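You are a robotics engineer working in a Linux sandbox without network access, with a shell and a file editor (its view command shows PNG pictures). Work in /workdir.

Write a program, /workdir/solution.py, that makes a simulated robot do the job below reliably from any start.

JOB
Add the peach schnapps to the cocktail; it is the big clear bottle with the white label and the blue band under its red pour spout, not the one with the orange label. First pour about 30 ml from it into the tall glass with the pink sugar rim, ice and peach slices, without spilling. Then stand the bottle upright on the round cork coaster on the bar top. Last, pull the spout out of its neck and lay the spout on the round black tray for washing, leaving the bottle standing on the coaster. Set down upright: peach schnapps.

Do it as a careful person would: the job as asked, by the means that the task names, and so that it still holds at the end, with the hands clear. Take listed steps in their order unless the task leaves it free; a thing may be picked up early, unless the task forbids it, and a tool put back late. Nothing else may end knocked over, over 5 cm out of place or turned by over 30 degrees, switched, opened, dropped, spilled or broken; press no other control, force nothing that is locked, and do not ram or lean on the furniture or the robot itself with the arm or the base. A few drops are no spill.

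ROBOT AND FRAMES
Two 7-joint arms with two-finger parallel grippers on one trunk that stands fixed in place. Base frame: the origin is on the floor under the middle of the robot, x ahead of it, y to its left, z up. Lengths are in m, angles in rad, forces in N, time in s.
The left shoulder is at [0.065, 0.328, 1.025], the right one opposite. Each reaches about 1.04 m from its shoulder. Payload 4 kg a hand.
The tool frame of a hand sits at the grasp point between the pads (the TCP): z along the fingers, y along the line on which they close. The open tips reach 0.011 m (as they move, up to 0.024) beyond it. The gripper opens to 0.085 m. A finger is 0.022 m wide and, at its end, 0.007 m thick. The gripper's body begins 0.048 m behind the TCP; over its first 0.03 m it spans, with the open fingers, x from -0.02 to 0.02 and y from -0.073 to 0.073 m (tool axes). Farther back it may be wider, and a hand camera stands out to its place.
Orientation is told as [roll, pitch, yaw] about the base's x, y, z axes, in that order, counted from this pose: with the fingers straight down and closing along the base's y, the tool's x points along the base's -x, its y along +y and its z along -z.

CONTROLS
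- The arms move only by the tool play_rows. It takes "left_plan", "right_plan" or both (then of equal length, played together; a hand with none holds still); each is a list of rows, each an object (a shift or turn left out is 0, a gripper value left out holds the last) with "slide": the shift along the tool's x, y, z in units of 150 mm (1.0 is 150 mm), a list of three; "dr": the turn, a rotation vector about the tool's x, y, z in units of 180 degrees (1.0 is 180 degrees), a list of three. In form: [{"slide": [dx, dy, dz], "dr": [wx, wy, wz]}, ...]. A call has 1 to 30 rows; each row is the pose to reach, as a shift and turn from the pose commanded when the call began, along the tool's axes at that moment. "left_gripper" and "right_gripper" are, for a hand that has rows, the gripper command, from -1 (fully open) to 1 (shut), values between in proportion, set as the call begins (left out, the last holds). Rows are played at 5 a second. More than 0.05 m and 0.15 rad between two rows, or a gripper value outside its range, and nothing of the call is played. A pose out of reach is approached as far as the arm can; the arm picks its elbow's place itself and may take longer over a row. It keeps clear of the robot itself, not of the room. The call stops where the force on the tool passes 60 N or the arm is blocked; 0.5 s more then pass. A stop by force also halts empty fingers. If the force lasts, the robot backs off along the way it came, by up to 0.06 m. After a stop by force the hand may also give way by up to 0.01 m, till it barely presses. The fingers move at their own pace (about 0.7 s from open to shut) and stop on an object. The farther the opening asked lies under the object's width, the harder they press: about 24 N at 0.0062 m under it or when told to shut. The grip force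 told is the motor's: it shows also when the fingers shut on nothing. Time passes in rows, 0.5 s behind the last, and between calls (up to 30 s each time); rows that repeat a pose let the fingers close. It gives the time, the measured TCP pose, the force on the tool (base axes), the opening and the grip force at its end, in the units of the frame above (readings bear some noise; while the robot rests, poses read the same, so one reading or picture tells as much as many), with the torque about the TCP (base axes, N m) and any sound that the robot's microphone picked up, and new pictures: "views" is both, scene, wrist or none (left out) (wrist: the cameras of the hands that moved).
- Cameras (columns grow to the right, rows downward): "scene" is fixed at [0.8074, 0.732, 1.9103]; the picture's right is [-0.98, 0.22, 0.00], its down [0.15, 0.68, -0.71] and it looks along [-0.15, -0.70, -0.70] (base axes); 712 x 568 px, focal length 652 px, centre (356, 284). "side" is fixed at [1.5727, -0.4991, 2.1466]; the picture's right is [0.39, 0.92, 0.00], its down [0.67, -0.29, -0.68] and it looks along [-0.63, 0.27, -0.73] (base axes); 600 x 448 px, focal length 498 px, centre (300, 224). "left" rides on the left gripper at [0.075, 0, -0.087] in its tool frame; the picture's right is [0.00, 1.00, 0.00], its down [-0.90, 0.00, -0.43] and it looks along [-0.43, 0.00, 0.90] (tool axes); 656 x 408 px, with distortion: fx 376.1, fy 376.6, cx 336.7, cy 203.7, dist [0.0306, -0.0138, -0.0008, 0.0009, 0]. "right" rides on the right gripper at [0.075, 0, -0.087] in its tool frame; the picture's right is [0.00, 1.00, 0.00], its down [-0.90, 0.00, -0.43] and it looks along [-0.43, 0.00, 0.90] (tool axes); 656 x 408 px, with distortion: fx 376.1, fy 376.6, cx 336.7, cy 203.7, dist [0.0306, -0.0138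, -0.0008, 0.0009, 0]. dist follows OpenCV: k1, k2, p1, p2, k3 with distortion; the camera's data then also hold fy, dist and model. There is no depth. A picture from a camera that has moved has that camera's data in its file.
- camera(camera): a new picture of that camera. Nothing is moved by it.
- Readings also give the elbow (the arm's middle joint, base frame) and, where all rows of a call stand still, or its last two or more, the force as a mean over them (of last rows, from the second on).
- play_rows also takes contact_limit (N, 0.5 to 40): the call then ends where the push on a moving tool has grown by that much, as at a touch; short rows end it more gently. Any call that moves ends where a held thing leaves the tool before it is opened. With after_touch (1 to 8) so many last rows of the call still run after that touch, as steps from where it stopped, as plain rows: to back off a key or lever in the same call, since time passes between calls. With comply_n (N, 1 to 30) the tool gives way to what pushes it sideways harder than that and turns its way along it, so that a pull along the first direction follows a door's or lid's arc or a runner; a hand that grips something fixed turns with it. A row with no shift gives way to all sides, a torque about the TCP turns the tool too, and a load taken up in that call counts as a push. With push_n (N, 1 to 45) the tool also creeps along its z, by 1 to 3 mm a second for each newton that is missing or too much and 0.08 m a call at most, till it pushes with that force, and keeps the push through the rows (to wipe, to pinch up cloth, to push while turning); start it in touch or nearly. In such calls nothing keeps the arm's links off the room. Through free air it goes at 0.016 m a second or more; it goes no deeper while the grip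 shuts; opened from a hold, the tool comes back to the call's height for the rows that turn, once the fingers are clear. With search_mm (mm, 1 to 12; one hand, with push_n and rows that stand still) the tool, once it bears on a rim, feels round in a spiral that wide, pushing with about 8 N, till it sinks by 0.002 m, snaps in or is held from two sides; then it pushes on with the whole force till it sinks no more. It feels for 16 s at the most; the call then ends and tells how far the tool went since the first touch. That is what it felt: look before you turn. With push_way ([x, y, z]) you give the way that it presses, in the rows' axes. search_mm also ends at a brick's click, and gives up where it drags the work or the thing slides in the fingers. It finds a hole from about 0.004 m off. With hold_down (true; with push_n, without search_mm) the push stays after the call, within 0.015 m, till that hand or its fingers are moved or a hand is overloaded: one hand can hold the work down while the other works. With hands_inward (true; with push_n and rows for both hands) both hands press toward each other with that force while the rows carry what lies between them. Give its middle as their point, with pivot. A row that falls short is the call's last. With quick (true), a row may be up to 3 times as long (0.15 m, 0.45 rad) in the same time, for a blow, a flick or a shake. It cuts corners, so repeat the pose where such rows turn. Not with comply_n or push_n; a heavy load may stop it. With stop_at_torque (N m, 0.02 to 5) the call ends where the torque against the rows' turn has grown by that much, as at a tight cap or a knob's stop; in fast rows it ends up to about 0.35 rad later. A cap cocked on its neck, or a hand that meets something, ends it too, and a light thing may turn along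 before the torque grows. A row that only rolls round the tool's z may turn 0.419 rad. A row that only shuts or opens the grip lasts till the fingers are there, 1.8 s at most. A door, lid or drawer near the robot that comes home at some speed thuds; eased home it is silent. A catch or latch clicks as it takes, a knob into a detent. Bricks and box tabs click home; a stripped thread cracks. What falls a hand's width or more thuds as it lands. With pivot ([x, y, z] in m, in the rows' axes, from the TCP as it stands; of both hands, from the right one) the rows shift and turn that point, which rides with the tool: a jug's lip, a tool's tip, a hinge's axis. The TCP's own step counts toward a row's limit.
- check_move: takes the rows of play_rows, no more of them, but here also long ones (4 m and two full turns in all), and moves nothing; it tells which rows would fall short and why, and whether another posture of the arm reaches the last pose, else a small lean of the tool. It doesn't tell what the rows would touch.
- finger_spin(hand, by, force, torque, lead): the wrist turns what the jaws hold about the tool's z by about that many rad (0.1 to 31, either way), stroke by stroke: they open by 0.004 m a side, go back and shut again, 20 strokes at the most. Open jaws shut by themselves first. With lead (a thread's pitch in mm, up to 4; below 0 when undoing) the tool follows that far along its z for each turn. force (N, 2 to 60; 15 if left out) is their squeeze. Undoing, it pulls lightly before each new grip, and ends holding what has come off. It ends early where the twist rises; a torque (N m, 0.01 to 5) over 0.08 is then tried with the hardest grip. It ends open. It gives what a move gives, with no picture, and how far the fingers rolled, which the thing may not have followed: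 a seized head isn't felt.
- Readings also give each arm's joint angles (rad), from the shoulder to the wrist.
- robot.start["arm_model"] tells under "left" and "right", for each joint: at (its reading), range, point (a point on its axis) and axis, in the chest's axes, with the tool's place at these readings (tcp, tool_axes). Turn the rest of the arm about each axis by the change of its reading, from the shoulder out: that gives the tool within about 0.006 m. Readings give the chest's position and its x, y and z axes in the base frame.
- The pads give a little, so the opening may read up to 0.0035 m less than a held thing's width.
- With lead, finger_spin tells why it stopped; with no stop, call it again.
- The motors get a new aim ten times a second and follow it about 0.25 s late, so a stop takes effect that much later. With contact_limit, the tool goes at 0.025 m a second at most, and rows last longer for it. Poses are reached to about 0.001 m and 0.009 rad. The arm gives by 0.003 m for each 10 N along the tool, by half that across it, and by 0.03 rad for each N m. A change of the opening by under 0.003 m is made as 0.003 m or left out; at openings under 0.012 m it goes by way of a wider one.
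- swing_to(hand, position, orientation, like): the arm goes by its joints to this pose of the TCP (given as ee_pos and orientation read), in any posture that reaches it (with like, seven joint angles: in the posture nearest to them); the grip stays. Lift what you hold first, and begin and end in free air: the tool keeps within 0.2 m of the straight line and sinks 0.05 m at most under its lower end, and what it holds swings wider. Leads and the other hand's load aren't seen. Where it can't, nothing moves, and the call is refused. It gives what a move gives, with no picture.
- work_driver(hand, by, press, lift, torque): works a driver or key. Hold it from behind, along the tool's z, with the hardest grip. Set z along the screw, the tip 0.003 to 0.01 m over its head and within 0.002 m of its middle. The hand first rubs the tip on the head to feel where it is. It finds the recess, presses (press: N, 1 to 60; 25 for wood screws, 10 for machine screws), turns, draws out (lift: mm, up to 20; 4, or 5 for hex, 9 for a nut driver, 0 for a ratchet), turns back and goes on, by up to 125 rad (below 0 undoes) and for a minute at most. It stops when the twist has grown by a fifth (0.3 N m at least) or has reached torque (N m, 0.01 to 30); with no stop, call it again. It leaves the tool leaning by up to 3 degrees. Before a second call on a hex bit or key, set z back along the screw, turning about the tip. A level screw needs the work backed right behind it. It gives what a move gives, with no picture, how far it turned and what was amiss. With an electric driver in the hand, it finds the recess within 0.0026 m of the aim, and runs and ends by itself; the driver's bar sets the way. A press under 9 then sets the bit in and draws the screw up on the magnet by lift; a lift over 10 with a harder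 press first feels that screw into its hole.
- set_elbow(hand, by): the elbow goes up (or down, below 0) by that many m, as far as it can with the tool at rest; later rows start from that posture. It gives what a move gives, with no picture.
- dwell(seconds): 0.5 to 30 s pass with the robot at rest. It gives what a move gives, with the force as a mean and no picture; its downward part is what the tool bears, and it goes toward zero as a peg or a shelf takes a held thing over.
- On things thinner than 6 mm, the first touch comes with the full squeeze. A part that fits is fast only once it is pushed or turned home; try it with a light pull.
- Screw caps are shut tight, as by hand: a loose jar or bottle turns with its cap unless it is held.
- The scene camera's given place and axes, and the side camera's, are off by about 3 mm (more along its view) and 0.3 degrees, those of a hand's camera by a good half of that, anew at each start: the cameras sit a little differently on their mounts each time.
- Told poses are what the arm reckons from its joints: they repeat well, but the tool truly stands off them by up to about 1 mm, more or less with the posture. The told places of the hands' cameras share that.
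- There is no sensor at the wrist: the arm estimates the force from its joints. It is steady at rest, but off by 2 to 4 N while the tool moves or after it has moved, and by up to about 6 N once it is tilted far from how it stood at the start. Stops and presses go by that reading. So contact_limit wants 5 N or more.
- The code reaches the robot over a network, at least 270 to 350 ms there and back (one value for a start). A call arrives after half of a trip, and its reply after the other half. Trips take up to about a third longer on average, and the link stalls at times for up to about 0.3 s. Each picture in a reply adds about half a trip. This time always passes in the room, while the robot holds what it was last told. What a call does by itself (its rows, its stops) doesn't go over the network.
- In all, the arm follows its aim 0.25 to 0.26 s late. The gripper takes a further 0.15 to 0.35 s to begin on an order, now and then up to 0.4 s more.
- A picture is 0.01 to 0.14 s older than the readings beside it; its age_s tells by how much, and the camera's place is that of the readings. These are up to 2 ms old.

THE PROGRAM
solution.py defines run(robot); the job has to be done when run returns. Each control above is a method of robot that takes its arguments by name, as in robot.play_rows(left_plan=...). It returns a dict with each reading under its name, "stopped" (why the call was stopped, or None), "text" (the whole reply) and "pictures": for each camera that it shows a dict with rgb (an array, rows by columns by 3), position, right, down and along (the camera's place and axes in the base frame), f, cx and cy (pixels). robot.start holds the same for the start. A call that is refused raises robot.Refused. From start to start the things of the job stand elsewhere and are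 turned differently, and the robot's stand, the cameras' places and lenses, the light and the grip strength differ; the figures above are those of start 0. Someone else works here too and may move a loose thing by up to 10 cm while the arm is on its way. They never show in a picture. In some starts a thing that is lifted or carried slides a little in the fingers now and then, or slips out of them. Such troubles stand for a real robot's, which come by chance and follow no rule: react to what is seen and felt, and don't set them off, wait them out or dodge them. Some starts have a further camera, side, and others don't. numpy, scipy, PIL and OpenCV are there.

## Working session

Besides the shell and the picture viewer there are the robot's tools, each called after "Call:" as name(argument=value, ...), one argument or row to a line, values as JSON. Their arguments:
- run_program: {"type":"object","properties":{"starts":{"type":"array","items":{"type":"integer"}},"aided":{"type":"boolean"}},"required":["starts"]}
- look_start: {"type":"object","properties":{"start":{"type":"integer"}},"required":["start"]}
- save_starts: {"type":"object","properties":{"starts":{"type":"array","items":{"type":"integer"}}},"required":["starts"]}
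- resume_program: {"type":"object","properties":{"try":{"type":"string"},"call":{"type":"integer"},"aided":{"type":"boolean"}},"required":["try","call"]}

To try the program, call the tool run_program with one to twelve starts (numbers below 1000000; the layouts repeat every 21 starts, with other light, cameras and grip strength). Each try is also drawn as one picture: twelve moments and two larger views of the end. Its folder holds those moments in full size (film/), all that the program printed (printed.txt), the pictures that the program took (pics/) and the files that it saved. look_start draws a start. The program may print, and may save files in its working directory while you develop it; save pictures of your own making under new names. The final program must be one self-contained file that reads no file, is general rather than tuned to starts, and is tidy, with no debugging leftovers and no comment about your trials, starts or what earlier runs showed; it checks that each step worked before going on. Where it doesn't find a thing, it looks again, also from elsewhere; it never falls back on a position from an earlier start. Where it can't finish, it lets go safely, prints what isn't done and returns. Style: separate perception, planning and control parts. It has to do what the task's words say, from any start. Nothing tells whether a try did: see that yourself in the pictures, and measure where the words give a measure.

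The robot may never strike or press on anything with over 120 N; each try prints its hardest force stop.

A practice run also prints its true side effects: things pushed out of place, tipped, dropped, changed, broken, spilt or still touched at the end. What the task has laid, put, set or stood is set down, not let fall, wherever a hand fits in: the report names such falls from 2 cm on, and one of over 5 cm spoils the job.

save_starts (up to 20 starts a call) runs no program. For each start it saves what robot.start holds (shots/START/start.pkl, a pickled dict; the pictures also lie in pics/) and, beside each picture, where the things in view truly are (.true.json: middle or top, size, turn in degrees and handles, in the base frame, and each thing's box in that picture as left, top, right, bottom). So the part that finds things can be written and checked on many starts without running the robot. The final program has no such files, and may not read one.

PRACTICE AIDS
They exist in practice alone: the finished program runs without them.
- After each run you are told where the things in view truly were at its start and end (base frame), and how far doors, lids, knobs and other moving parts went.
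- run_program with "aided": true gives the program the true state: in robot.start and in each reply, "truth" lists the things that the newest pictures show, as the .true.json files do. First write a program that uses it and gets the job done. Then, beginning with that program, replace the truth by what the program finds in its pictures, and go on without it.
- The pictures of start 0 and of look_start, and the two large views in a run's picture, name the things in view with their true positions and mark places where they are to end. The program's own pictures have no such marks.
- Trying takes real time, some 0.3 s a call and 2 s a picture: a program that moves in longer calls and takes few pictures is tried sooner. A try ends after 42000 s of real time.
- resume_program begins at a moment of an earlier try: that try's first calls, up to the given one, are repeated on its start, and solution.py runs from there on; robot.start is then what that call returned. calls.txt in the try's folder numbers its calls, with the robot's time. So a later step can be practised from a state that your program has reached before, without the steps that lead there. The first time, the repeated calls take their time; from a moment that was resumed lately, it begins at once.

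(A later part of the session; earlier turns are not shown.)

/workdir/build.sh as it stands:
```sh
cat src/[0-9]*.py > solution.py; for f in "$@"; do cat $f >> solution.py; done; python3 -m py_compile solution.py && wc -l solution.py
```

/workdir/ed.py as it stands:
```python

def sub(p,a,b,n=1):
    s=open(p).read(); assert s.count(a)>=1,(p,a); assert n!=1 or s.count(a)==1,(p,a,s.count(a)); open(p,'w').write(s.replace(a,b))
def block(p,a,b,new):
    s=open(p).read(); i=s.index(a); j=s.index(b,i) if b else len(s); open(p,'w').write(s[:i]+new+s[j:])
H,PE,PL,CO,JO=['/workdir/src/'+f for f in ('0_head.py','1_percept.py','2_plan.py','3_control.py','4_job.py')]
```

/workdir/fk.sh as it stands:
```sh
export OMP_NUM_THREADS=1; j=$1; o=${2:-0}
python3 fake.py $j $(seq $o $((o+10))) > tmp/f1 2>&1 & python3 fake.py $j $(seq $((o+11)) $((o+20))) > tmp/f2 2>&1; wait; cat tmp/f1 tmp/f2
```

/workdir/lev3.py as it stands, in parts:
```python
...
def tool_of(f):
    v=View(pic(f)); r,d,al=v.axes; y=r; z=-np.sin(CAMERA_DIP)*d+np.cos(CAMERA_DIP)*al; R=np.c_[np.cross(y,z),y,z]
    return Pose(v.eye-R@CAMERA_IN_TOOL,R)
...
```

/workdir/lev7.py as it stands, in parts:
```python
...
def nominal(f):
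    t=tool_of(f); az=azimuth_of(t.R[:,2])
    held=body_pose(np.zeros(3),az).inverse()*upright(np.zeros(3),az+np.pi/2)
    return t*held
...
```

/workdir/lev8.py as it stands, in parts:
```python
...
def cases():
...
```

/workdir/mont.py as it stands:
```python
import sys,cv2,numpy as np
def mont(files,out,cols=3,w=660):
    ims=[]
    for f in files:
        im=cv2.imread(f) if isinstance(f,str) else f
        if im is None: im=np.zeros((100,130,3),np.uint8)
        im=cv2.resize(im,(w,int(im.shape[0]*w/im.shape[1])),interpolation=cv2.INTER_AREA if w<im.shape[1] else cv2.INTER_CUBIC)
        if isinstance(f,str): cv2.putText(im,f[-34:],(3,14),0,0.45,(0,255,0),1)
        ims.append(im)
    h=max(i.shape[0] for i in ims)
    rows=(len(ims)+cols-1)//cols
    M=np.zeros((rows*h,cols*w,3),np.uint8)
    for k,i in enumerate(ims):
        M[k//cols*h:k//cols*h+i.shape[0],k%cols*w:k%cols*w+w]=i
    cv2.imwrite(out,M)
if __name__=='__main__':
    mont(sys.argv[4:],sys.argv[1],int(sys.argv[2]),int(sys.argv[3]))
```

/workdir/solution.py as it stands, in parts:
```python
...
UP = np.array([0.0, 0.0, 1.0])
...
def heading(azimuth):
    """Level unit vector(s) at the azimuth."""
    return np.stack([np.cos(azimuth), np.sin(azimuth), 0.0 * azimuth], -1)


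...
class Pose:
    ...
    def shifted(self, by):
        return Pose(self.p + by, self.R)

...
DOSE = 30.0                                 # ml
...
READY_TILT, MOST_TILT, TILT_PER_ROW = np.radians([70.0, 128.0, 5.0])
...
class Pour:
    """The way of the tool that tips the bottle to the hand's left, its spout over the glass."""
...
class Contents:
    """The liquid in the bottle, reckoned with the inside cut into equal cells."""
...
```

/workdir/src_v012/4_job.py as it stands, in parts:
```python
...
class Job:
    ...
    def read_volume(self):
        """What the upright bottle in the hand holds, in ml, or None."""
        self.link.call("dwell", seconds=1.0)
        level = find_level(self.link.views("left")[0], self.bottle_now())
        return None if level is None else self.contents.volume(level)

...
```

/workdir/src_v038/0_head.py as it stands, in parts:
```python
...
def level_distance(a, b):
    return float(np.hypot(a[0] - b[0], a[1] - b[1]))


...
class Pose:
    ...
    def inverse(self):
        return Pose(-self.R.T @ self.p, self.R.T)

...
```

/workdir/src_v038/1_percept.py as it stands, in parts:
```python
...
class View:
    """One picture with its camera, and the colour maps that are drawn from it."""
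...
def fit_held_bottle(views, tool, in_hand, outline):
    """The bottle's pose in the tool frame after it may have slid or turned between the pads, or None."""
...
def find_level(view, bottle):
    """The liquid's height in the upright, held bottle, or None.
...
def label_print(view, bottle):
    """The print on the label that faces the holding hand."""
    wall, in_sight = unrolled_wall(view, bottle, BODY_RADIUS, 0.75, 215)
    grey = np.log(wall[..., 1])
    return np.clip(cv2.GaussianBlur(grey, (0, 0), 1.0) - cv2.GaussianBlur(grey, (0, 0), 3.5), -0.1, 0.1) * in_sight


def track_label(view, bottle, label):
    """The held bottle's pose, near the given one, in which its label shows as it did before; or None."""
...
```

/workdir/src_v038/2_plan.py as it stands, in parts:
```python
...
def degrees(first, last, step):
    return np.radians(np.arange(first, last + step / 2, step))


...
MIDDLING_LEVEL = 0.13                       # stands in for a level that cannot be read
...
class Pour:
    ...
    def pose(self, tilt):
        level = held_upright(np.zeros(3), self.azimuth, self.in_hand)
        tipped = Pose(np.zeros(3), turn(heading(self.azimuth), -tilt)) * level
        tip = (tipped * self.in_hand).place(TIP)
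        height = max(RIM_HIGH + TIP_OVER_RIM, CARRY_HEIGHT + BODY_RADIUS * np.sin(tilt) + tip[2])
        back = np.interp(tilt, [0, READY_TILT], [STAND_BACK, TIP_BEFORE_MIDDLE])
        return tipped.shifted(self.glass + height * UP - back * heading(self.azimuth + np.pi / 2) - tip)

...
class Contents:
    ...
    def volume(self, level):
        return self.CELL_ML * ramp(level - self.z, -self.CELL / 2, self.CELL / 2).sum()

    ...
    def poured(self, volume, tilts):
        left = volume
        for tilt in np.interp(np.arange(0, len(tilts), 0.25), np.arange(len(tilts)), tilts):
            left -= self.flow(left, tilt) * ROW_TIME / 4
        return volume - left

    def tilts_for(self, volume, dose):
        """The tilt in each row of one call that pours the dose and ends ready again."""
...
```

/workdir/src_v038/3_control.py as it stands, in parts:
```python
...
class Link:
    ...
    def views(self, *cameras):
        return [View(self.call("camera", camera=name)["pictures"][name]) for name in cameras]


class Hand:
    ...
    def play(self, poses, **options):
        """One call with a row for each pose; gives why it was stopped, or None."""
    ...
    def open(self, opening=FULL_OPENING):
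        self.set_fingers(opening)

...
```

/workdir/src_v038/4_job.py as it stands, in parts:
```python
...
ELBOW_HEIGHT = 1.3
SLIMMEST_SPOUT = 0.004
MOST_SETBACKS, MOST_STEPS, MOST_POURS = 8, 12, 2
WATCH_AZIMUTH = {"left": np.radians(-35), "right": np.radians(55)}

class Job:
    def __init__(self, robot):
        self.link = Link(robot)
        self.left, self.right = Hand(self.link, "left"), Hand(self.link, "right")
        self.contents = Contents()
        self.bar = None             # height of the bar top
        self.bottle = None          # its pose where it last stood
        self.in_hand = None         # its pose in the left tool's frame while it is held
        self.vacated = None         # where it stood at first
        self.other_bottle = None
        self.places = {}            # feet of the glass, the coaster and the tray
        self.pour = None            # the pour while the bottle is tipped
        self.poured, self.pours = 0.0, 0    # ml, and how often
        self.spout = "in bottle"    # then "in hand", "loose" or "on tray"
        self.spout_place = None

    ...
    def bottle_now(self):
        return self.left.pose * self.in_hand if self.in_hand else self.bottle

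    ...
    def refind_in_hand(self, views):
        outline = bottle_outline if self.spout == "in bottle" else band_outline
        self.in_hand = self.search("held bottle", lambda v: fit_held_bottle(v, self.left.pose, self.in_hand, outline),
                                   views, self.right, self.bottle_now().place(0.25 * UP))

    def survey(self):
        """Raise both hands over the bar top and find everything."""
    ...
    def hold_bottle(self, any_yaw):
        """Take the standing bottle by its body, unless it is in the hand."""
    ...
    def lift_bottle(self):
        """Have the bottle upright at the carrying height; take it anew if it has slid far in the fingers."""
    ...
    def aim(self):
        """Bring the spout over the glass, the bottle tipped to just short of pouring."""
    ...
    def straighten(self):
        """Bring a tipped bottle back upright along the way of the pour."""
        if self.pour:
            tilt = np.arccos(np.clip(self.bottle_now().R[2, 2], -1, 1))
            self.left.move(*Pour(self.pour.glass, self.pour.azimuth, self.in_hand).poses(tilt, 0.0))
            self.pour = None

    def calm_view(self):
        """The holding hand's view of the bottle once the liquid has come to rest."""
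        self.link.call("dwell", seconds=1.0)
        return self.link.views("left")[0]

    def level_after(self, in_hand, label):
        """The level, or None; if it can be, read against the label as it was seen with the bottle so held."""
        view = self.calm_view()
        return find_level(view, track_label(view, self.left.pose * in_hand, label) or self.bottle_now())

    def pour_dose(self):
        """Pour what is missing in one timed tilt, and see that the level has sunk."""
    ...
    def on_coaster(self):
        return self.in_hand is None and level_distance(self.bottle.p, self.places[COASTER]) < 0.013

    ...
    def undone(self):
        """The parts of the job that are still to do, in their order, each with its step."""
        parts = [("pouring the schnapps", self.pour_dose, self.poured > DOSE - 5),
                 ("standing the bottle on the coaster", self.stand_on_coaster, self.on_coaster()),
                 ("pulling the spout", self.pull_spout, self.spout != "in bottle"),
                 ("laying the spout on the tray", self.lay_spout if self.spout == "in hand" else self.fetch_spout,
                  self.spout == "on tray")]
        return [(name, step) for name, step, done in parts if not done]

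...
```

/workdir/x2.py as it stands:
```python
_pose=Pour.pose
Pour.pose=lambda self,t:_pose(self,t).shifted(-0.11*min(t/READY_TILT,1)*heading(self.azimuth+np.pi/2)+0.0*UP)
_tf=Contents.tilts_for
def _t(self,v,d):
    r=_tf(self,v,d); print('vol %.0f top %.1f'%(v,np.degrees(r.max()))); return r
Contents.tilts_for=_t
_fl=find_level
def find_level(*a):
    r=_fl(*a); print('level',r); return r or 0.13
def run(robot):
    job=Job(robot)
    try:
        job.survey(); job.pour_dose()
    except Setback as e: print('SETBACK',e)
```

View /workdir/tmp/o.png

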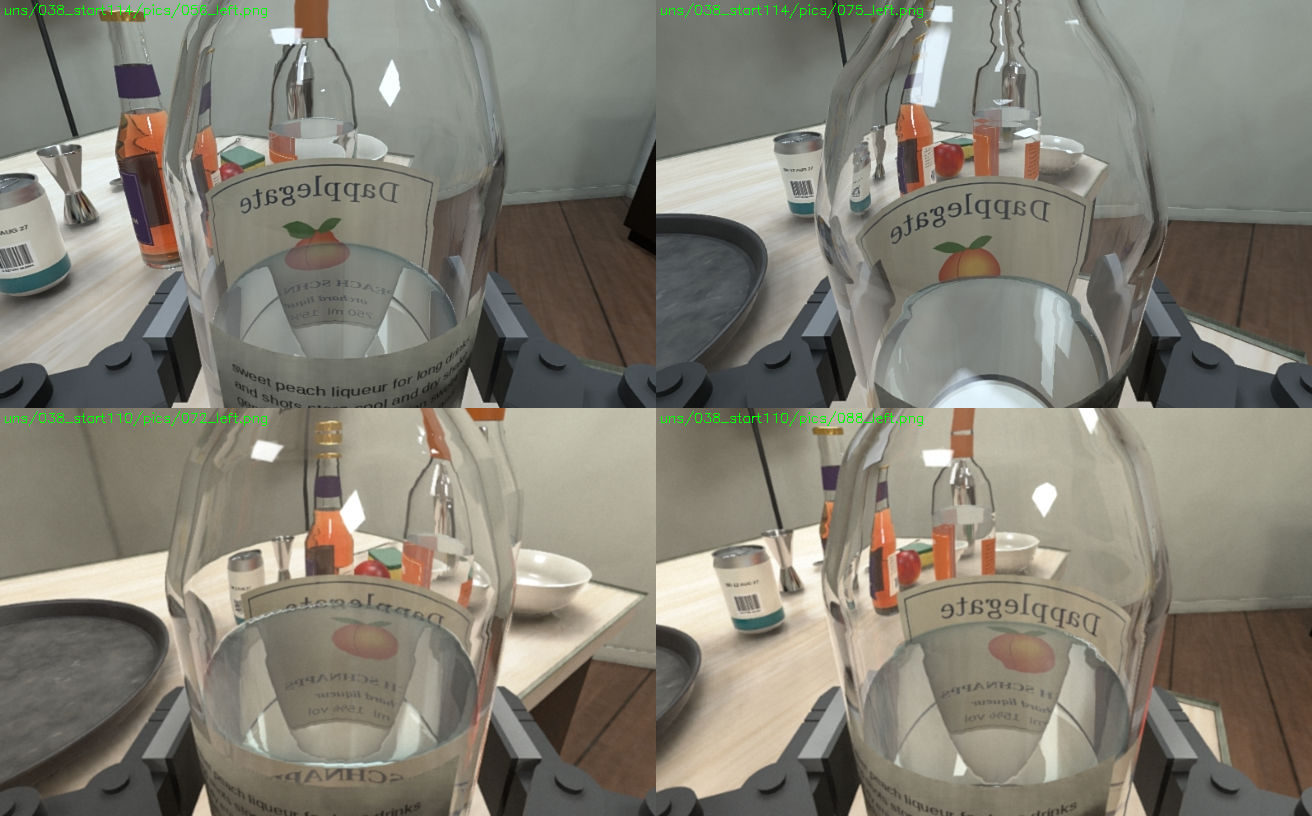

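```bash
cd /workdir; cat > lev14.py <<'EOF'
ARG=__import__('sys').argv[1:]
exec(open('lev8.py').read().split("if __name__=='__main__'")[0])
from multiprocessing import Pool
def right_before(f):
    fs=[x for x in sorted(glob.glob(os.path.dirname(f)+'/*right.png')) if x<f]; return View(pic(fs[-1]))
def held_at(f,guess):
    return fit_held_bottle([right_before(f)],tool_of(f),guess,bottle_outline)
def one(c):
    name,fs=c; f1,f2=fs[:2] if len(fs)==4 else fs[-2:]
    v1,v2=View(pic(f1)),View(pic(f2)); t1,t2=tool_of(f1),tool_of(f2)
    h0=t1.inverse()*nominal(f1); h1=held_at(f1,h0) or h0; h2=held_at(f2,h1) or h1
    l1=find_level(v1,t1*h1); S.clear()
    B2=track_label(v2,t2*h1,label_print(v1,t1*h1)); m=max(S)
    lt=B2 and find_level(v2,B2); lf=find_level(v2,t2*h2)
    ml=lambda l: l and round(C.volume(l1)-C.volume(l))
    return name,round(l1,4),round(m,2),B2 and round(1000*(B2.p-(t2*h1).p)[2],1),round(1000*((t2*h2).p-(t2*h1).p)[2],1),ml(lt),ml(lf)
if __name__=='__main__':
    cs=[c for c in cases() if int(c[0][:3])>=14]
    with Pool(8) as p: R=p.map(one,cs)
    pickle.dump(R,open('tmp/lev14.pkl','wb'))
    print(len(R),'name level match label_dz cam_dz ml_label ml_cam')
    for r in R:
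        if r[5] is None or r[2]<0.7 or not 22<r[5]<42: print(*r)
    for k in (5,6):
        v=np.array([r[k] for r in R if r[k] is not None]); print(len(v),v.mean().round(1),v.std().round(1),np.sort(v)[:6],np.sort(v)[-6:])
EOF
time python3 lev14.py
```

```text
85 name level match label_dz cam_dz ml_label ml_cam
014:76 0.1345 0.42 None -13.4 None 35
016:4 0.153 0.3 None -10.7 None 53
016:5 0.1255 0.54 None 2.9 None 56
017:4 0.1525 0.25 None -7.8 None 48
018:7 0.158 0.64 -6.0 -6.5 34 35
036:100 0.114 0.38 None -8.0 None 39
036:102 0.1122 0.65 -0.2 4.4 34 53
036:94 0.1235 0.55 None -11.2 None 25
036:98 0.143 0.62 -1.5 -2.6 32 31
037:102 0.1115 0.66 -10.8 -7.3 26 43
038:110 0.1432 0.59 0.0 -0.4 30 29
038:114 0.12 0.33 None -5.8 None 52
78 32.3 4.0 [24 25 26 26 26 26] [39 40 40 40 40 41]
85 37.9 7.2 [25 26 27 27 28 29] [51 52 53 53 55 56]
real	0m55.501s
user	1m30.809s
sys	0m18.362s
```

```bash
cd /workdir; bash build.sh x2.py
```

```text
1729 solution.py
```

Call:
run_program(
  starts=[114],
)

```text
start 114: the program ran to its end; ended at 136 s after 58 calls; force stops 0; side effects: spilled 31 ml or g; schnapps is still touched; something was spilt; picture: runs/039_start114/film.png
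truly, at the start (base frame, m): peach schnapps bottle middle [0.671, -0.225, 1.091], turned -83.0 degrees; sugar-rimmed glass middle [0.744, -0.062, 1.058], turned 90.0 degrees; coaster middle [0.535, -0.072, 0.948], turned -56.0 degrees; round tray middle [0.98, -0.06, 0.957], turned 90.0 degrees; pour spout middle [0.671, -0.225, 1.252], turned -83.0 degrees; peach vodka bottle middle [0.76, -0.418, 1.088], turned 114.0 degrees; pour spout middle [0.76, -0.418, 1.246], turned 114.0 degrees; ice cube middle [0.772, 0.362, 0.995], turned 94.0 degrees; ice cube middle [0.785, 0.316, 1.001], turned 48.0 degrees; ice cube middle [0.781, 0.33, 0.976], turned 106.0 degrees; ice cube middle [0.791, 0.401, 0.993], turned 103.0 degrees; ice cube middle [0.724, -0.057, 1.14], turned 84.0 degrees
truly, at the end (base frame, m): peach schnapps bottle middle [0.603, -0.158, 1.118], turned 50.0 degrees; sugar-rimmed glass middle [0.744, -0.062, 1.058], turned 90.0 degrees; coaster middle [0.535, -0.072, 0.948], turned -56.0 degrees; round tray middle [0.98, -0.06, 0.957], turned 90.0 degrees; ice cube middle [0.724, -0.057, 1.14], turned 84.0 degrees; ice cube middle [0.751, -0.076, 1.138], turned 88.0 degrees; pour spout middle [0.596, -0.148, 1.279], turned 50.0 degrees; ice cube middle [0.737, -0.049, 1.166], turned 97.0 degrees; ice cube middle [0.754, -0.047, 1.138], turned 84.0 degrees; peach vodka bottle middle [0.76, -0.418, 1.088], turned 114.0 degrees; pour spout middle [0.76, -0.418, 1.246], turned 114.0 degrees; peach bellini bottle middle [0.915, -0.405, 1.058], turned 120.0 degrees; twist-off cap middle [0.915, -0.405, 1.171], turned 120.0 degrees; scored flap middle [1.0, -0.312, 1.04], turned to 0.0 degrees (shut 0.0, open 80.0); ring pull middle [1.008, -0.333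, 1.042], turned to -0.0 degrees (shut 0.0, open 85.0); lemon-lime soda can middle [1.005, -0.325, 0.994], turned 110.0 degrees
truly, parts that move: scored flap turns from 0 (shut) to 80 (open) degrees: 0 at the start, 0 to 0 on the way, 0 at the end; ring pull turns from 0 (shut) to 85 (open) degrees: -0 at the start, -0 to -0 on the way, -0 at the end
level 0.11949999999999994
vol 434 top 126.8
level 0.12149999999999994
By the level, which is a rough check, -8 ml have left the bottle.
```

```bash
cd /workdir && bash build.sh && cmp solution.py final_v038.py && echo "clean file restored"
```

```text
1715 solution.py
clean file restored
```

```bash
cd /workdir; cat > lev15.py <<'EOF'
exec(open('lev14.py').read().split("if __name__=='__main__':\n    cs=")[0])
c=[c for c in cases() if c[0]=='039:114'][0]; print(c[1]); print(one(c))
f1,f2=c[1][-2:]; t1,t2=tool_of(f1),tool_of(f2); h0=t1.inverse()*nominal(f1)
for f in (f1,f2):
    h=held_at(f,h0); b=tool_of(f)*h; print('lean deg',np.degrees(np.arccos(b.R[2,2])).round(1),'slide',(h.inverse().p-h0.inverse().p).round(4))
os.system('python3 mont.py tmp/o.png 2 656 %s %s'%(f1,f2))
EOF
python3 lev15.py
```

```text
['runs/039_start114/pics/054_left.png', 'runs/039_start114/pics/074_left.png']
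('039:114', 0.1195, 0.6, np.float64(-11.0), np.float64(1.3), -9, 42)
lean deg nan slide [ 0.     0.002 -0.   ]
lean deg 4.3 slide [ 0.     0.001 -0.001]/workdir/lev15.py:5: RuntimeWarning: invalid value encountered in arccos
  h=held_at(f,h0); b=tool_of(f)*h; print('lean deg',np.degrees(np.arccos(b.R[2,2])).round(1),'slide',(h.inverse().p-h0.inverse().p).round(4))
```

View /workdir/tmp/o.png

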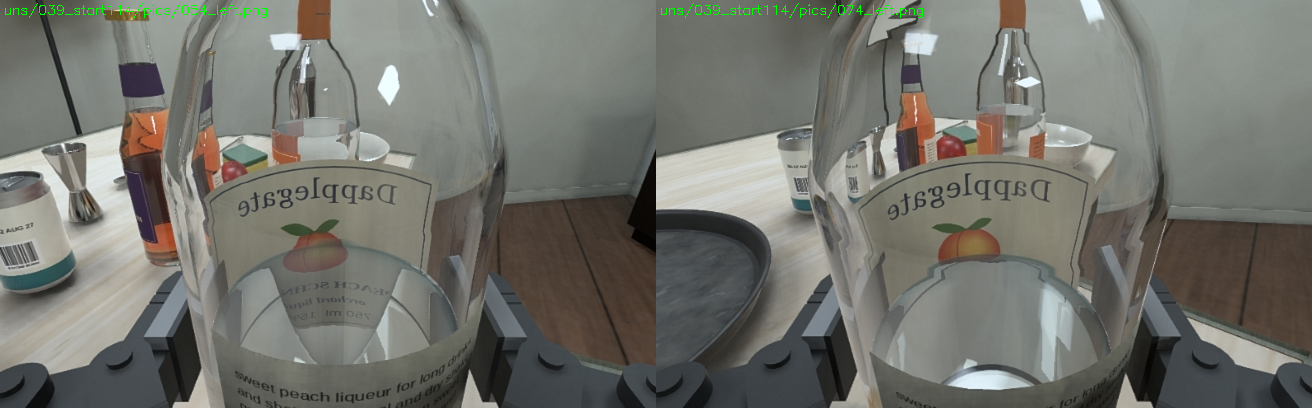

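```bash
cd /workdir && python3 - <<'EOF'
from ed import *
block(JO,'    def level_after(self, in_hand, label):','    def pour_dose(self):','''    def read_losses(self, volume, in_hand, label):
        """Up to two credible readings of how many ml the bottle has lost from that volume.

        The level is read against the label, as it was seen with the bottle so held, and against
        the bottle's pose as the other hand sees it.
        """
        view = self.calm_view()
        poses = [track_label(view, self.left.pose * in_hand, label), self.bottle_now()]
        levels = [find_level(view, pose) for pose in poses if pose]
        losses = [volume - self.contents.volume(level) for level in levels if level]
        return [max(loss, 0.0) for loss in losses if -0.3 * DOSE < loss < 2.5 * DOSE]

''')
block(JO,'        after = self.level_after(in_hand, label) or','    # ----- standing the bottle down','''        losses = before and (self.read_losses(volume, in_hand, label) or self.read_losses(volume, in_hand, label))
        if not losses:
            print("The level in the bottle gave no credible reading; the dose is by time alone.")
            return
        print("Poured, roughly read from the level: " + " or ".join(f"{loss:.0f} ml" for loss in losses) + ".")
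        # A shift in the fingers can falsify one reading, so it takes both to call a whole tilt too little.
        if stopped or sum(loss < 0.4 * (DOSE - earlier) for loss in losses) == 2:
            self.poured = earlier + np.mean(losses)

''')
EOF
sed -n '/def read_losses/,/standing the bottle down/p' src/4_job.py; bash fk.sh 0 0 | grep -c " ok "
cat > x10.py <<'EOF'
_pose=Pour.pose
Pour.pose=lambda self,t:_pose(self,t).shifted(-0.11*min(t/READY_TILT,1)*heading(self.azimuth+np.pi/2)+0.0*UP)
_tf=Contents.tilts_for; SHORT=[]
def _t(self,v,d):
    if SHORT: d=SHORT.pop()
    print('asks %.0f'%d); return _tf(self,v,d)
Contents.tilts_for=_t
def run(robot):
    job=Job(robot)
    try:
        job.survey()
        if abs(job.bottle.p[0]-0.671)>0.01: SHORT.append(2.0)
        while job.poured<DOSE-5 and job.pours<MOST_POURS: job.pour_dose()
    except Setback as e: print('SETBACK',e)
EOF
bash build.sh x10.py; awk 'length>120' src/*.py | wc -l
```

```text
    def read_losses(self, volume, in_hand, label):
        """Up to two credible readings of how many ml the bottle has lost from that volume.

        The level is read against the label, as it was seen with the bottle so held, and against
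        the bottle's pose as the other hand sees it.
        """
        view = self.calm_view()
        poses = [track_label(view, self.left.pose * in_hand, label), self.bottle_now()]
        levels = [find_level(view, pose) for pose in poses if pose]
        losses = [volume - self.contents.volume(level) for level in levels if level]
        return [max(loss, 0.0) for loss in losses if -0.3 * DOSE < loss < 2.5 * DOSE]

    def pour_dose(self):
        """Pour what is missing in one timed tilt, and see that the level has sunk."""
        self.hold_bottle(any_yaw=False)
        self.lift_bottle()
        view, in_hand = self.calm_view(), self.in_hand
        label = label_print(view, self.bottle_now())
        before = find_level(view, self.bottle_now()) or find_level(self.calm_view(), self.bottle_now())
        volume = self.contents.volume(before or MIDDLING_LEVEL)
        self.aim()
        earlier, self.poured, self.pours = self.poured, DOSE, self.pours + 1
        stopped = self.left.play([self.pour.pose(tilt) for tilt in self.contents.tilts_for(volume, DOSE - earlier)])
        self.straighten()
        self.refind_in_hand(self.link.views("right"))
        losses = before and (self.read_losses(volume, in_hand, label) or self.read_losses(volume, in_hand, label))
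        if not losses:
            print("The level in the bottle gave no credible reading; the dose is by time alone.")
            return
        print("Poured, roughly read from the level: " + " or ".join(f"{loss:.0f} ml" for loss in losses) + ".")
        # A shift in the fingers can falsify one reading, so it takes both to call a whole tilt too little.
        if stopped or sum(loss < 0.4 * (DOSE - earlier) for loss in losses) == 2:
            self.poured = earlier + np.mean(losses)

    # ----- standing the bottle down ----------------------------------------------
21
1736 solution.py
0
```

Call:
run_program(
  starts=[114,107,106],
)

```text
start 114: the program ran to its end; ended at 155 s after 70 calls; force stops 0; side effects: spilled 31 ml or g; schnapps is still touched; something was spilt; picture: runs/040_start114/film.png
truly, at the start (base frame, m): peach schnapps bottle middle [0.671, -0.225, 1.091], turned -83.0 degrees; sugar-rimmed glass middle [0.744, -0.062, 1.058], turned 90.0 degrees; coaster middle [0.535, -0.072, 0.948], turned -56.0 degrees; round tray middle [0.98, -0.06, 0.957], turned 90.0 degrees; pour spout middle [0.671, -0.225, 1.252], turned -83.0 degrees; peach vodka bottle middle [0.76, -0.418, 1.088], turned 114.0 degrees; pour spout middle [0.76, -0.418, 1.246], turned 114.0 degrees; ice cube middle [0.772, 0.362, 0.995], turned 94.0 degrees; ice cube middle [0.785, 0.316, 1.001], turned 48.0 degrees; ice cube middle [0.781, 0.33, 0.976], turned 106.0 degrees; ice cube middle [0.791, 0.401, 0.993], turned 103.0 degrees; ice cube middle [0.724, -0.057, 1.14], turned 84.0 degrees
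truly, at the end (base frame, m): peach schnapps bottle middle [0.605, -0.161, 1.12], turned 44.0 degrees; sugar-rimmed glass middle [0.744, -0.062, 1.058], turned 90.0 degrees; coaster middle [0.535, -0.072, 0.948], turned -56.0 degrees; round tray middle [0.98, -0.06, 0.957], turned 90.0 degrees; ice cube middle [0.724, -0.057, 1.14], turned 84.0 degrees; ice cube middle [0.751, -0.076, 1.138], turned 88.0 degrees; pour spout middle [0.605, -0.162, 1.281], turned 44.0 degrees; ice cube middle [0.737, -0.049, 1.166], turned 97.0 degrees; ice cube middle [0.754, -0.047, 1.138], turned 84.0 degrees; peach vodka bottle middle [0.76, -0.418, 1.088], turned 114.0 degrees; pour spout middle [0.76, -0.418, 1.246], turned 114.0 degrees; peach bellini bottle middle [0.915, -0.405, 1.058], turned 120.0 degrees; twist-off cap middle [0.915, -0.405, 1.171], turned 120.0 degrees; scored flap middle [1.0, -0.312, 1.04], turned to 0.0 degrees (shut 0.0, open 80.0); ring pull middle [1.008, -0.333, 1.042], turned to -0.0 degrees (shut 0.0, open 85.0); lemon-lime soda can middle [1.005, -0.325, 0.994], turned 110.0 degrees
truly, parts that move: scored flap turns from 0 (shut) to 80 (open) degrees: 0 at the start, 0 to 0 on the way, 0 at the end; ring pull turns from 0 (shut) to 85 (open) degrees: -0 at the start, -0 to -0 on the way, -0 at the end
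asks 30
Poured, roughly read from the level: 33 ml or 44 ml.

start 107: the program ran to its end; ended at 100 s after 45 calls; force stops 0; side effects: schnapps is still touched; picture: runs/040_start107/film.png
truly, at the start (base frame, m): peach schnapps bottle middle [0.507, -0.093, 1.091], turned 80.0 degrees; sugar-rimmed glass middle [0.744, 0.038, 1.058], turned 90.0 degrees; coaster middle [0.617, 0.168, 0.948], turned -1.0 degrees; round tray middle [1.033, 0.016, 0.957], turned -93.0 degrees; pour spout middle [0.507, -0.093, 1.252], turned 80.0 degrees; peach vodka bottle middle [0.76, -0.318, 1.088], turned 114.0 degrees; pour spout middle [0.76, -0.318, 1.246], turned 114.0 degrees; ice cube middle [0.772, 0.462, 0.995], turned 94.0 degrees
truly, at the end (base frame, m): peach schnapps bottle middle [0.608, -0.057, 1.113], turned 49.0 degrees; sugar-rimmed glass middle [0.744, 0.038, 1.058], turned 90.0 degrees; coaster middle [0.617, 0.168, 0.948], turned -1.0 degrees; round tray middle [1.033, 0.016, 0.957], turned -93.0 degrees; ice cube middle [0.724, 0.043, 1.14], turned 84.0 degrees; ice cube middle [0.751, 0.024, 1.139], turned 88.0 degrees; pour spout middle [0.607, -0.057, 1.275], turned 49.0 degrees; ice cube middle [0.737, 0.051, 1.166], turned 97.0 degrees; ice cube middle [0.754, 0.053, 1.139], turned 84.0 degrees; pour spout middle [0.76, -0.318, 1.246], turned 114.0 degrees; peach vodka bottle middle [0.76, -0.318, 1.088], turned 114.0 degrees; peach bellini bottle middle [0.915, -0.305, 1.058], turned 120.0 degrees; twist-off cap middle [0.915, -0.305, 1.171], turned 120.0 degrees; scored flap middle [1.0, -0.212, 1.04], turned to 0.0 degrees (shut 0.0, open 80.0); ring pull middle [1.008, -0.233, 1.042], turned to -0.0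 degrees (shut 0.0, open 85.0); lemon-lime soda can middle [1.005, -0.225, 0.994], turned 110.0 degrees
truly, parts that move: scored flap turns from 0 (shut) to 80 (open) degrees: 0 at the start, 0 to 0 on the way, 0 at the end; ring pull turns from 0 (shut) to 85 (open) degrees: -0 at the start, -0 to -0 on the way, -0 at the end
asks 2
Poured, roughly read from the level: 0 ml or 13 ml.

start 106: the program ran to its end; ended at 124 s after 57 calls; force stops 0; side effects: schnapps is still touched; picture: runs/040_start106/film.png
truly, at the start (base frame, m): peach schnapps bottle middle [0.556, -0.269, 1.091], turned -121.0 degrees; sugar-rimmed glass middle [0.694, -0.062, 1.058], turned 90.0 degrees; coaster middle [0.5, 0.012, 0.948], turned -144.0 degrees; round tray middle [0.93, -0.06, 0.957], turned 90.0 degrees; pour spout middle [0.556, -0.269, 1.252], turned -121.0 degrees; peach vodka bottle middle [0.71, -0.418, 1.088], turned 114.0 degrees; pour spout middle [0.71, -0.418, 1.246], turned 114.0 degrees; ice cube middle [0.722, 0.362, 0.995], turned 94.0 degrees; ice cube middle [0.735, 0.316, 1.001], turned 48.0 degrees; ice cube middle [0.731, 0.33, 0.976], turned 106.0 degrees; ice cube middle [0.741, 0.401, 0.993], turned 103.0 degrees; ice cube middle [0.754, 0.367, 0.994], turned -135.0 degrees; ice cube middle [0.761, 0.303, 0.992], turned 108.0 degrees; ice cube middle [0.764, 0.337, 0.993], turned 106.0 degrees; paper straw middle [0.722, 0.549, 1.053], turned -165.0 degrees; paper straw middle [0.728, 0.538, 1.053], turned -132.0 degrees
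truly, at the end (base frame, m): peach schnapps bottle middle [0.549, -0.162, 1.12], turned 20.0 degrees; sugar-rimmed glass middle [0.694, -0.062, 1.058], turned 90.0 degrees; coaster middle [0.5, 0.012, 0.948], turned -144.0 degrees; round tray middle [0.93, -0.06, 0.957], turned 90.0 degrees; ice cube middle [0.674, -0.057, 1.14], turned 84.0 degrees; ice cube middle [0.701, -0.076, 1.139], turned 88.0 degrees; pour spout middle [0.545, -0.158, 1.281], turned 20.0 degrees; ice cube middle [0.687, -0.049, 1.166], turned 97.0 degrees; ice cube middle [0.704, -0.047, 1.139], turned 84.0 degrees; pour spout middle [0.71, -0.418, 1.246], turned 114.0 degrees; peach vodka bottle middle [0.71, -0.418, 1.088], turned 114.0 degrees; peach bellini bottle middle [0.865, -0.405, 1.058], turned 120.0 degrees; twist-off cap middle [0.865, -0.405, 1.171], turned 120.0 degrees; scored flap middle [0.95, -0.312, 1.04], turned to 0.0 degrees (shut 0.0, open 80.0); ring pull middle [0.958, -0.333, 1.042], turned to -0.0 degrees (shut 0.0, open 85.0)
truly, parts that move: scored flap turns from 0 (shut) to 80 (open) degrees: 0 at the start, 0 to 0 on the way, 0 at the end; ring pull turns from 0 (shut) to 85 (open) degrees: -0 at the start, -0 to -0 on the way, -0 at the end
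asks 2
Poured, roughly read from the level: 4 ml.
```

```bash
cd /workdir; python3 - <<'EOF'
from ed import *
block(JO,'    def read_losses(self, volume, in_hand, label):','    # ----- standing the bottle down','''    def read_volume(self, view, bottle):
        """The ml in the bottle by its level, or None."""
        level = bottle and find_level(view, bottle)
        return level and self.contents.volume(level)

    def pour_dose(self):
        """Pour what is missing in one timed tilt, and see whether the level has sunk by that much."""
        self.hold_bottle(any_yaw=False)
        view, in_hand, bottle = self.calm_view(), self.in_hand, self.bottle_now()
        label = label_print(view, bottle)
        if not self.pours:
            self.first_volume = self.read_volume(view, bottle) or self.read_volume(self.calm_view(), bottle)
        volume = (self.first_volume or self.contents.volume(MIDDLING_LEVEL)) - self.poured
        tilts = self.contents.tilts_for(volume, DOSE - self.poured)
        self.lift_bottle()
        self.aim()
        self.poured, self.pours, self.dose_checked = DOSE, self.pours + 1, False
        stopped = self.left.play([self.pour.pose(tilt) for tilt in tilts])
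        self.straighten()
        self.refind_in_hand(self.link.views("right"))
        view = self.calm_view()
        remaining = self.read_volume(view, track_label(view, self.left.pose * in_hand, label))
        if self.first_volume and remaining and not stopped and abs(self.first_volume - remaining - DOSE) < DOSE_SLACK:
            self.dose_checked = True
            print(f"By the level in the held bottle, about {self.first_volume - remaining:.0f} ml are poured.")

    def measure_dose(self):
        """Settle a doubtful dose on the standing bottle, whose level no shift in the fingers can falsify."""
        self.hold_bottle(any_yaw=True)
        bottle = self.bottle_now()
        remaining = self.read_volume(self.calm_view(), bottle) or self.read_volume(self.calm_view(), bottle)
        self.dose_checked = True
        if not (self.first_volume and remaining and -DOSE_SLACK < self.first_volume - remaining < 3 * DOSE):
            print("The level in the bottle gave no credible reading; the dose is by time alone.")
            return
        self.poured = max(self.first_volume - remaining, 0.0)
        print(f"By the level in the standing bottle, about {self.poured:.0f} ml are poured.")

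''')
sub(JO,'''        self.poured, self.pours = 0.0, 0    # ml, and how often
''','''        self.first_volume = None    # ml in the bottle before the first pour
        self.poured, self.pours = 0.0, 0    # ml, and how often
        self.dose_checked = False
''')
sub(JO,'''SLIMMEST_SPOUT = 0.004
''','''SLIMMEST_SPOUT = 0.004
DOSE_SLACK = 10.0   # ml by which a reading of the level may miss the dose
''')
sub(JO,'''self.poured > DOSE - 5),
                 ("standing the bottle on the coaster", self.stand_on_coaster, self.on_coaster()),
''','''self.poured > DOSE - DOSE_SLACK),
                 ("standing the bottle on the coaster", self.stand_on_coaster, self.on_coaster()),
                 ("checking the dose", self.measure_dose, self.dose_checked),
''')
EOF
grep -n "def on_coaster" -A3 src/4_job.py; grep -n "MOST_STEPS\|MOST_POURS" src/*.py; sed -n '/^class Contents/,/^class Pour/p' src/2_plan.py
```

```text
359:    def on_coaster(self):
360-        return self.in_hand is None and level_distance(self.bottle.p, self.places[COASTER]) < 0.013
361-
362-    # ----- the spout -------------------------------------------------------------
src/4_job.py:13:MOST_SETBACKS, MOST_STEPS, MOST_POURS = 8, 12, 2
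src/4_job.py:477:        for _ in range(MOST_STEPS):
src/4_job.py:480:            if not self.undone() or (self.pours >= MOST_POURS and self.undone()[0][1] == self.pour_dose):
class Contents:
    """The liquid in the bottle, reckoned with the inside cut into equal cells."""

    CELL = 0.003
    CELL_ML = 1e6 * CELL ** 3

    def __init__(self):
        across = (np.arange(-12, 12) + 0.5) * self.CELL
        x, y, z = np.meshgrid(across, across, np.arange(INSIDE[0, 0], INSIDE[-1, 0], self.CELL) + self.CELL / 2)
        inside = np.hypot(x, y) < np.interp(z, *INSIDE.T)
        self.x, self.z = x[inside], z[inside]

    def volume(self, level):
        return self.CELL_ML * ramp(level - self.z, -self.CELL / 2, self.CELL / 2).sum()

    def flow(self, volume, tilt):
        heights = self.z * np.cos(tilt) - self.x * np.sin(tilt)
        below = int(np.clip(volume / self.CELL_ML, 0, len(heights) - 1))
        head = np.partition(heights, below)[below] - (TIP[2] * np.cos(tilt) - TIP[0] * np.sin(tilt))
        return FLOW * np.sqrt(max(head, 0.0))

    def poured(self, volume, tilts):
        left = volume
        for tilt in np.interp(np.arange(0, len(tilts), 0.25), np.arange(len(tilts)), tilts):
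            left -= self.flow(left, tilt) * ROW_TIME / 4
        return volume - left

    def tilts_for(self, volume, dose):
        """The tilt in each row of one call that pours the dose and ends ready again."""
        rows = np.arange(1, POUR_ROWS + 1)
        steepest = READY_TILT + TILT_PER_ROW * np.minimum(rows, POUR_ROWS - rows)
        low, high = READY_TILT, MOST_TILT
        for _ in range(10):
            top = (low + high) / 2
            low, high = (top, high) if self.poured(volume, np.minimum(steepest, top)) < dose else (low, top)
        return np.minimum(steepest, top)


def collar_pose(bottle, azimuth, pitch):
    return tool_pose(bottle.place(COLLAR_GRIP * UP), azimuth, pitch).backed(0.004)


def ways_to_spout(bottle, bar, shoulder):
    """From above to before the spout's collar and about it, with strength left to pull."""
    bearing = azimuth_of(bottle.p - shoulder)
    grips = [collar_pose(bottle, bearing + swerve, pitch)
             for swerve in degrees(-20, 50, 10) for pitch in degrees(0, 20, 10)]
    routes = [[over(grip.backed(STANDOFF), bar), grip.backed(STANDOFF), grip] for grip in grips]
    return Ways("the spout", routes, np.zeros(len(routes)), strength_wanted=45.0)


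def ways_to_lay(purpose, spots, bearing, bar):
    """From above to just over one of the spots (each with its cost) and down, the hand as steep as it can be."""
    routes, costs = [], []
    for spot, cost in spots:
        for swerve in degrees(-10, 20, 10):
            for pitch in degrees(20, 68, 8):
                azimuth = bearing + swerve
                down = tool_pose(spot + 0.025 * UP, azimuth, pitch)
                top = over(tool_pose(down.p - 0.2 * heading(azimuth), azimuth, pitch / 2), bar)
                routes.append([top, down.shifted(0.06 * UP).backed(0.02), down])
                costs.append(cost + 0.01 * abs(swerve) - 0.03 * pitch)
    return Ways(purpose, routes, costs)


def ways_to_tray(tray, shoulder):
    """To the near half of the tray's floor."""
    bearing = azimuth_of(tray - shoulder)
    spots = [(tray - radius * heading(bearing + around) + TRAY_FLOOR * UP, 0.05 * radius)
             for radius, around in [(0.08, 0.0), (0.08, 0.7), (0.115, 0.0), (0.115, 0.5), (0.115, 1.0)]]
    return ways_to_lay("the tray", spots, bearing, tray[2])


PICKING_OPENING = 0.055


def ways_to_lying_spout(spout, tray):
    """From above down to the lying spout, the fingers closing across it and not about the tray's rim."""
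    bar = tray[2]
    grip = np.r_[spout.p[:2], max(spout.p[2], bar + 0.018)]
    outward = heading(azimuth_of(grip - tray))
    routes, costs = [], []
    for along in (0.0, np.pi):
        for swerve in degrees(-45, 45, 15):
            for pitch in degrees(30, 90, 12):
                azimuth = azimuth_of(spout.R[:, 0]) + along + swerve
                down = tool_pose(grip, azimuth, pitch)
                tips = down.place([[0, side * PICKING_OPENING / 2, 0.015] for side in (1, -1)])
                overlap = max(TRAY_RADIUS + 0.01 - min(level_distance(tip, tray) for tip in tips), 0.0)
                down = down.shifted(min(overlap, 0.01) * outward)
                above = down.backed(0.05).shifted(0.04 * UP)
                top = over(tool_pose(above.p - 0.12 * heading(azimuth), azimuth, pitch / 2), bar)
                routes.append([top, above, down])
                costs.append(0.03 * abs(swerve) + 0.01 * abs(pitch - 1.1) + 3 * max(overlap - 0.008, 0.0))
    return Ways("the lying spout", routes, costs)
```

```bash
cd /workdir && python3 - <<'EOF'
from ed import *
sub(JO,'''        self.dose_checked = True
        if not (self.first_volume''','''        self.dose_checked, self.in_hand = True, None
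        self.left.open()
        if not (self.first_volume''')
sub(JO,'MOST_SETBACKS, MOST_STEPS, MOST_POURS = 8, 12, 2','MOST_SETBACKS, MOST_STEPS, MOST_POURS = 8, 15, 2')
EOF
bash fk.sh 0 0 | grep -c " ok "; awk 'length>120' src/*.py | wc -l
cat > x11.py <<'EOF'
_pose=Pour.pose
Pour.pose=lambda self,t:_pose(self,t).shifted(-0.11*min(t/READY_TILT,1)*heading(self.azimuth+np.pi/2)+0.0*UP)
_tf=Contents.tilts_for; SHORT=[]
def _t(self,v,d):
    if SHORT: d=SHORT.pop()
    print('asks %.0f of %.0f'%(d,v)); return _tf(self,v,d)
Contents.tilts_for=_t
def run(robot):
    job=Job(robot)
    try:
        job.survey()
        if level_distance(job.bottle.p,np.array([0.507,-0.093,0]))<0.005: SHORT.append(2.0)
        if level_distance(job.bottle.p,np.array([0.556,-0.269,0]))<0.005: SHORT.append(13.0)
        for _ in range(9):
            step=job.undone()[0][1]
            if step==job.pull_spout or (step==job.pour_dose and job.pours>=2): break
            step()
            if step==job.pour_dose: job.dose_checked=False
    except Setback as e: print('SETBACK',e)
EOF
bash build.sh x11.py
```

```text
21
0
1750 solution.py
```

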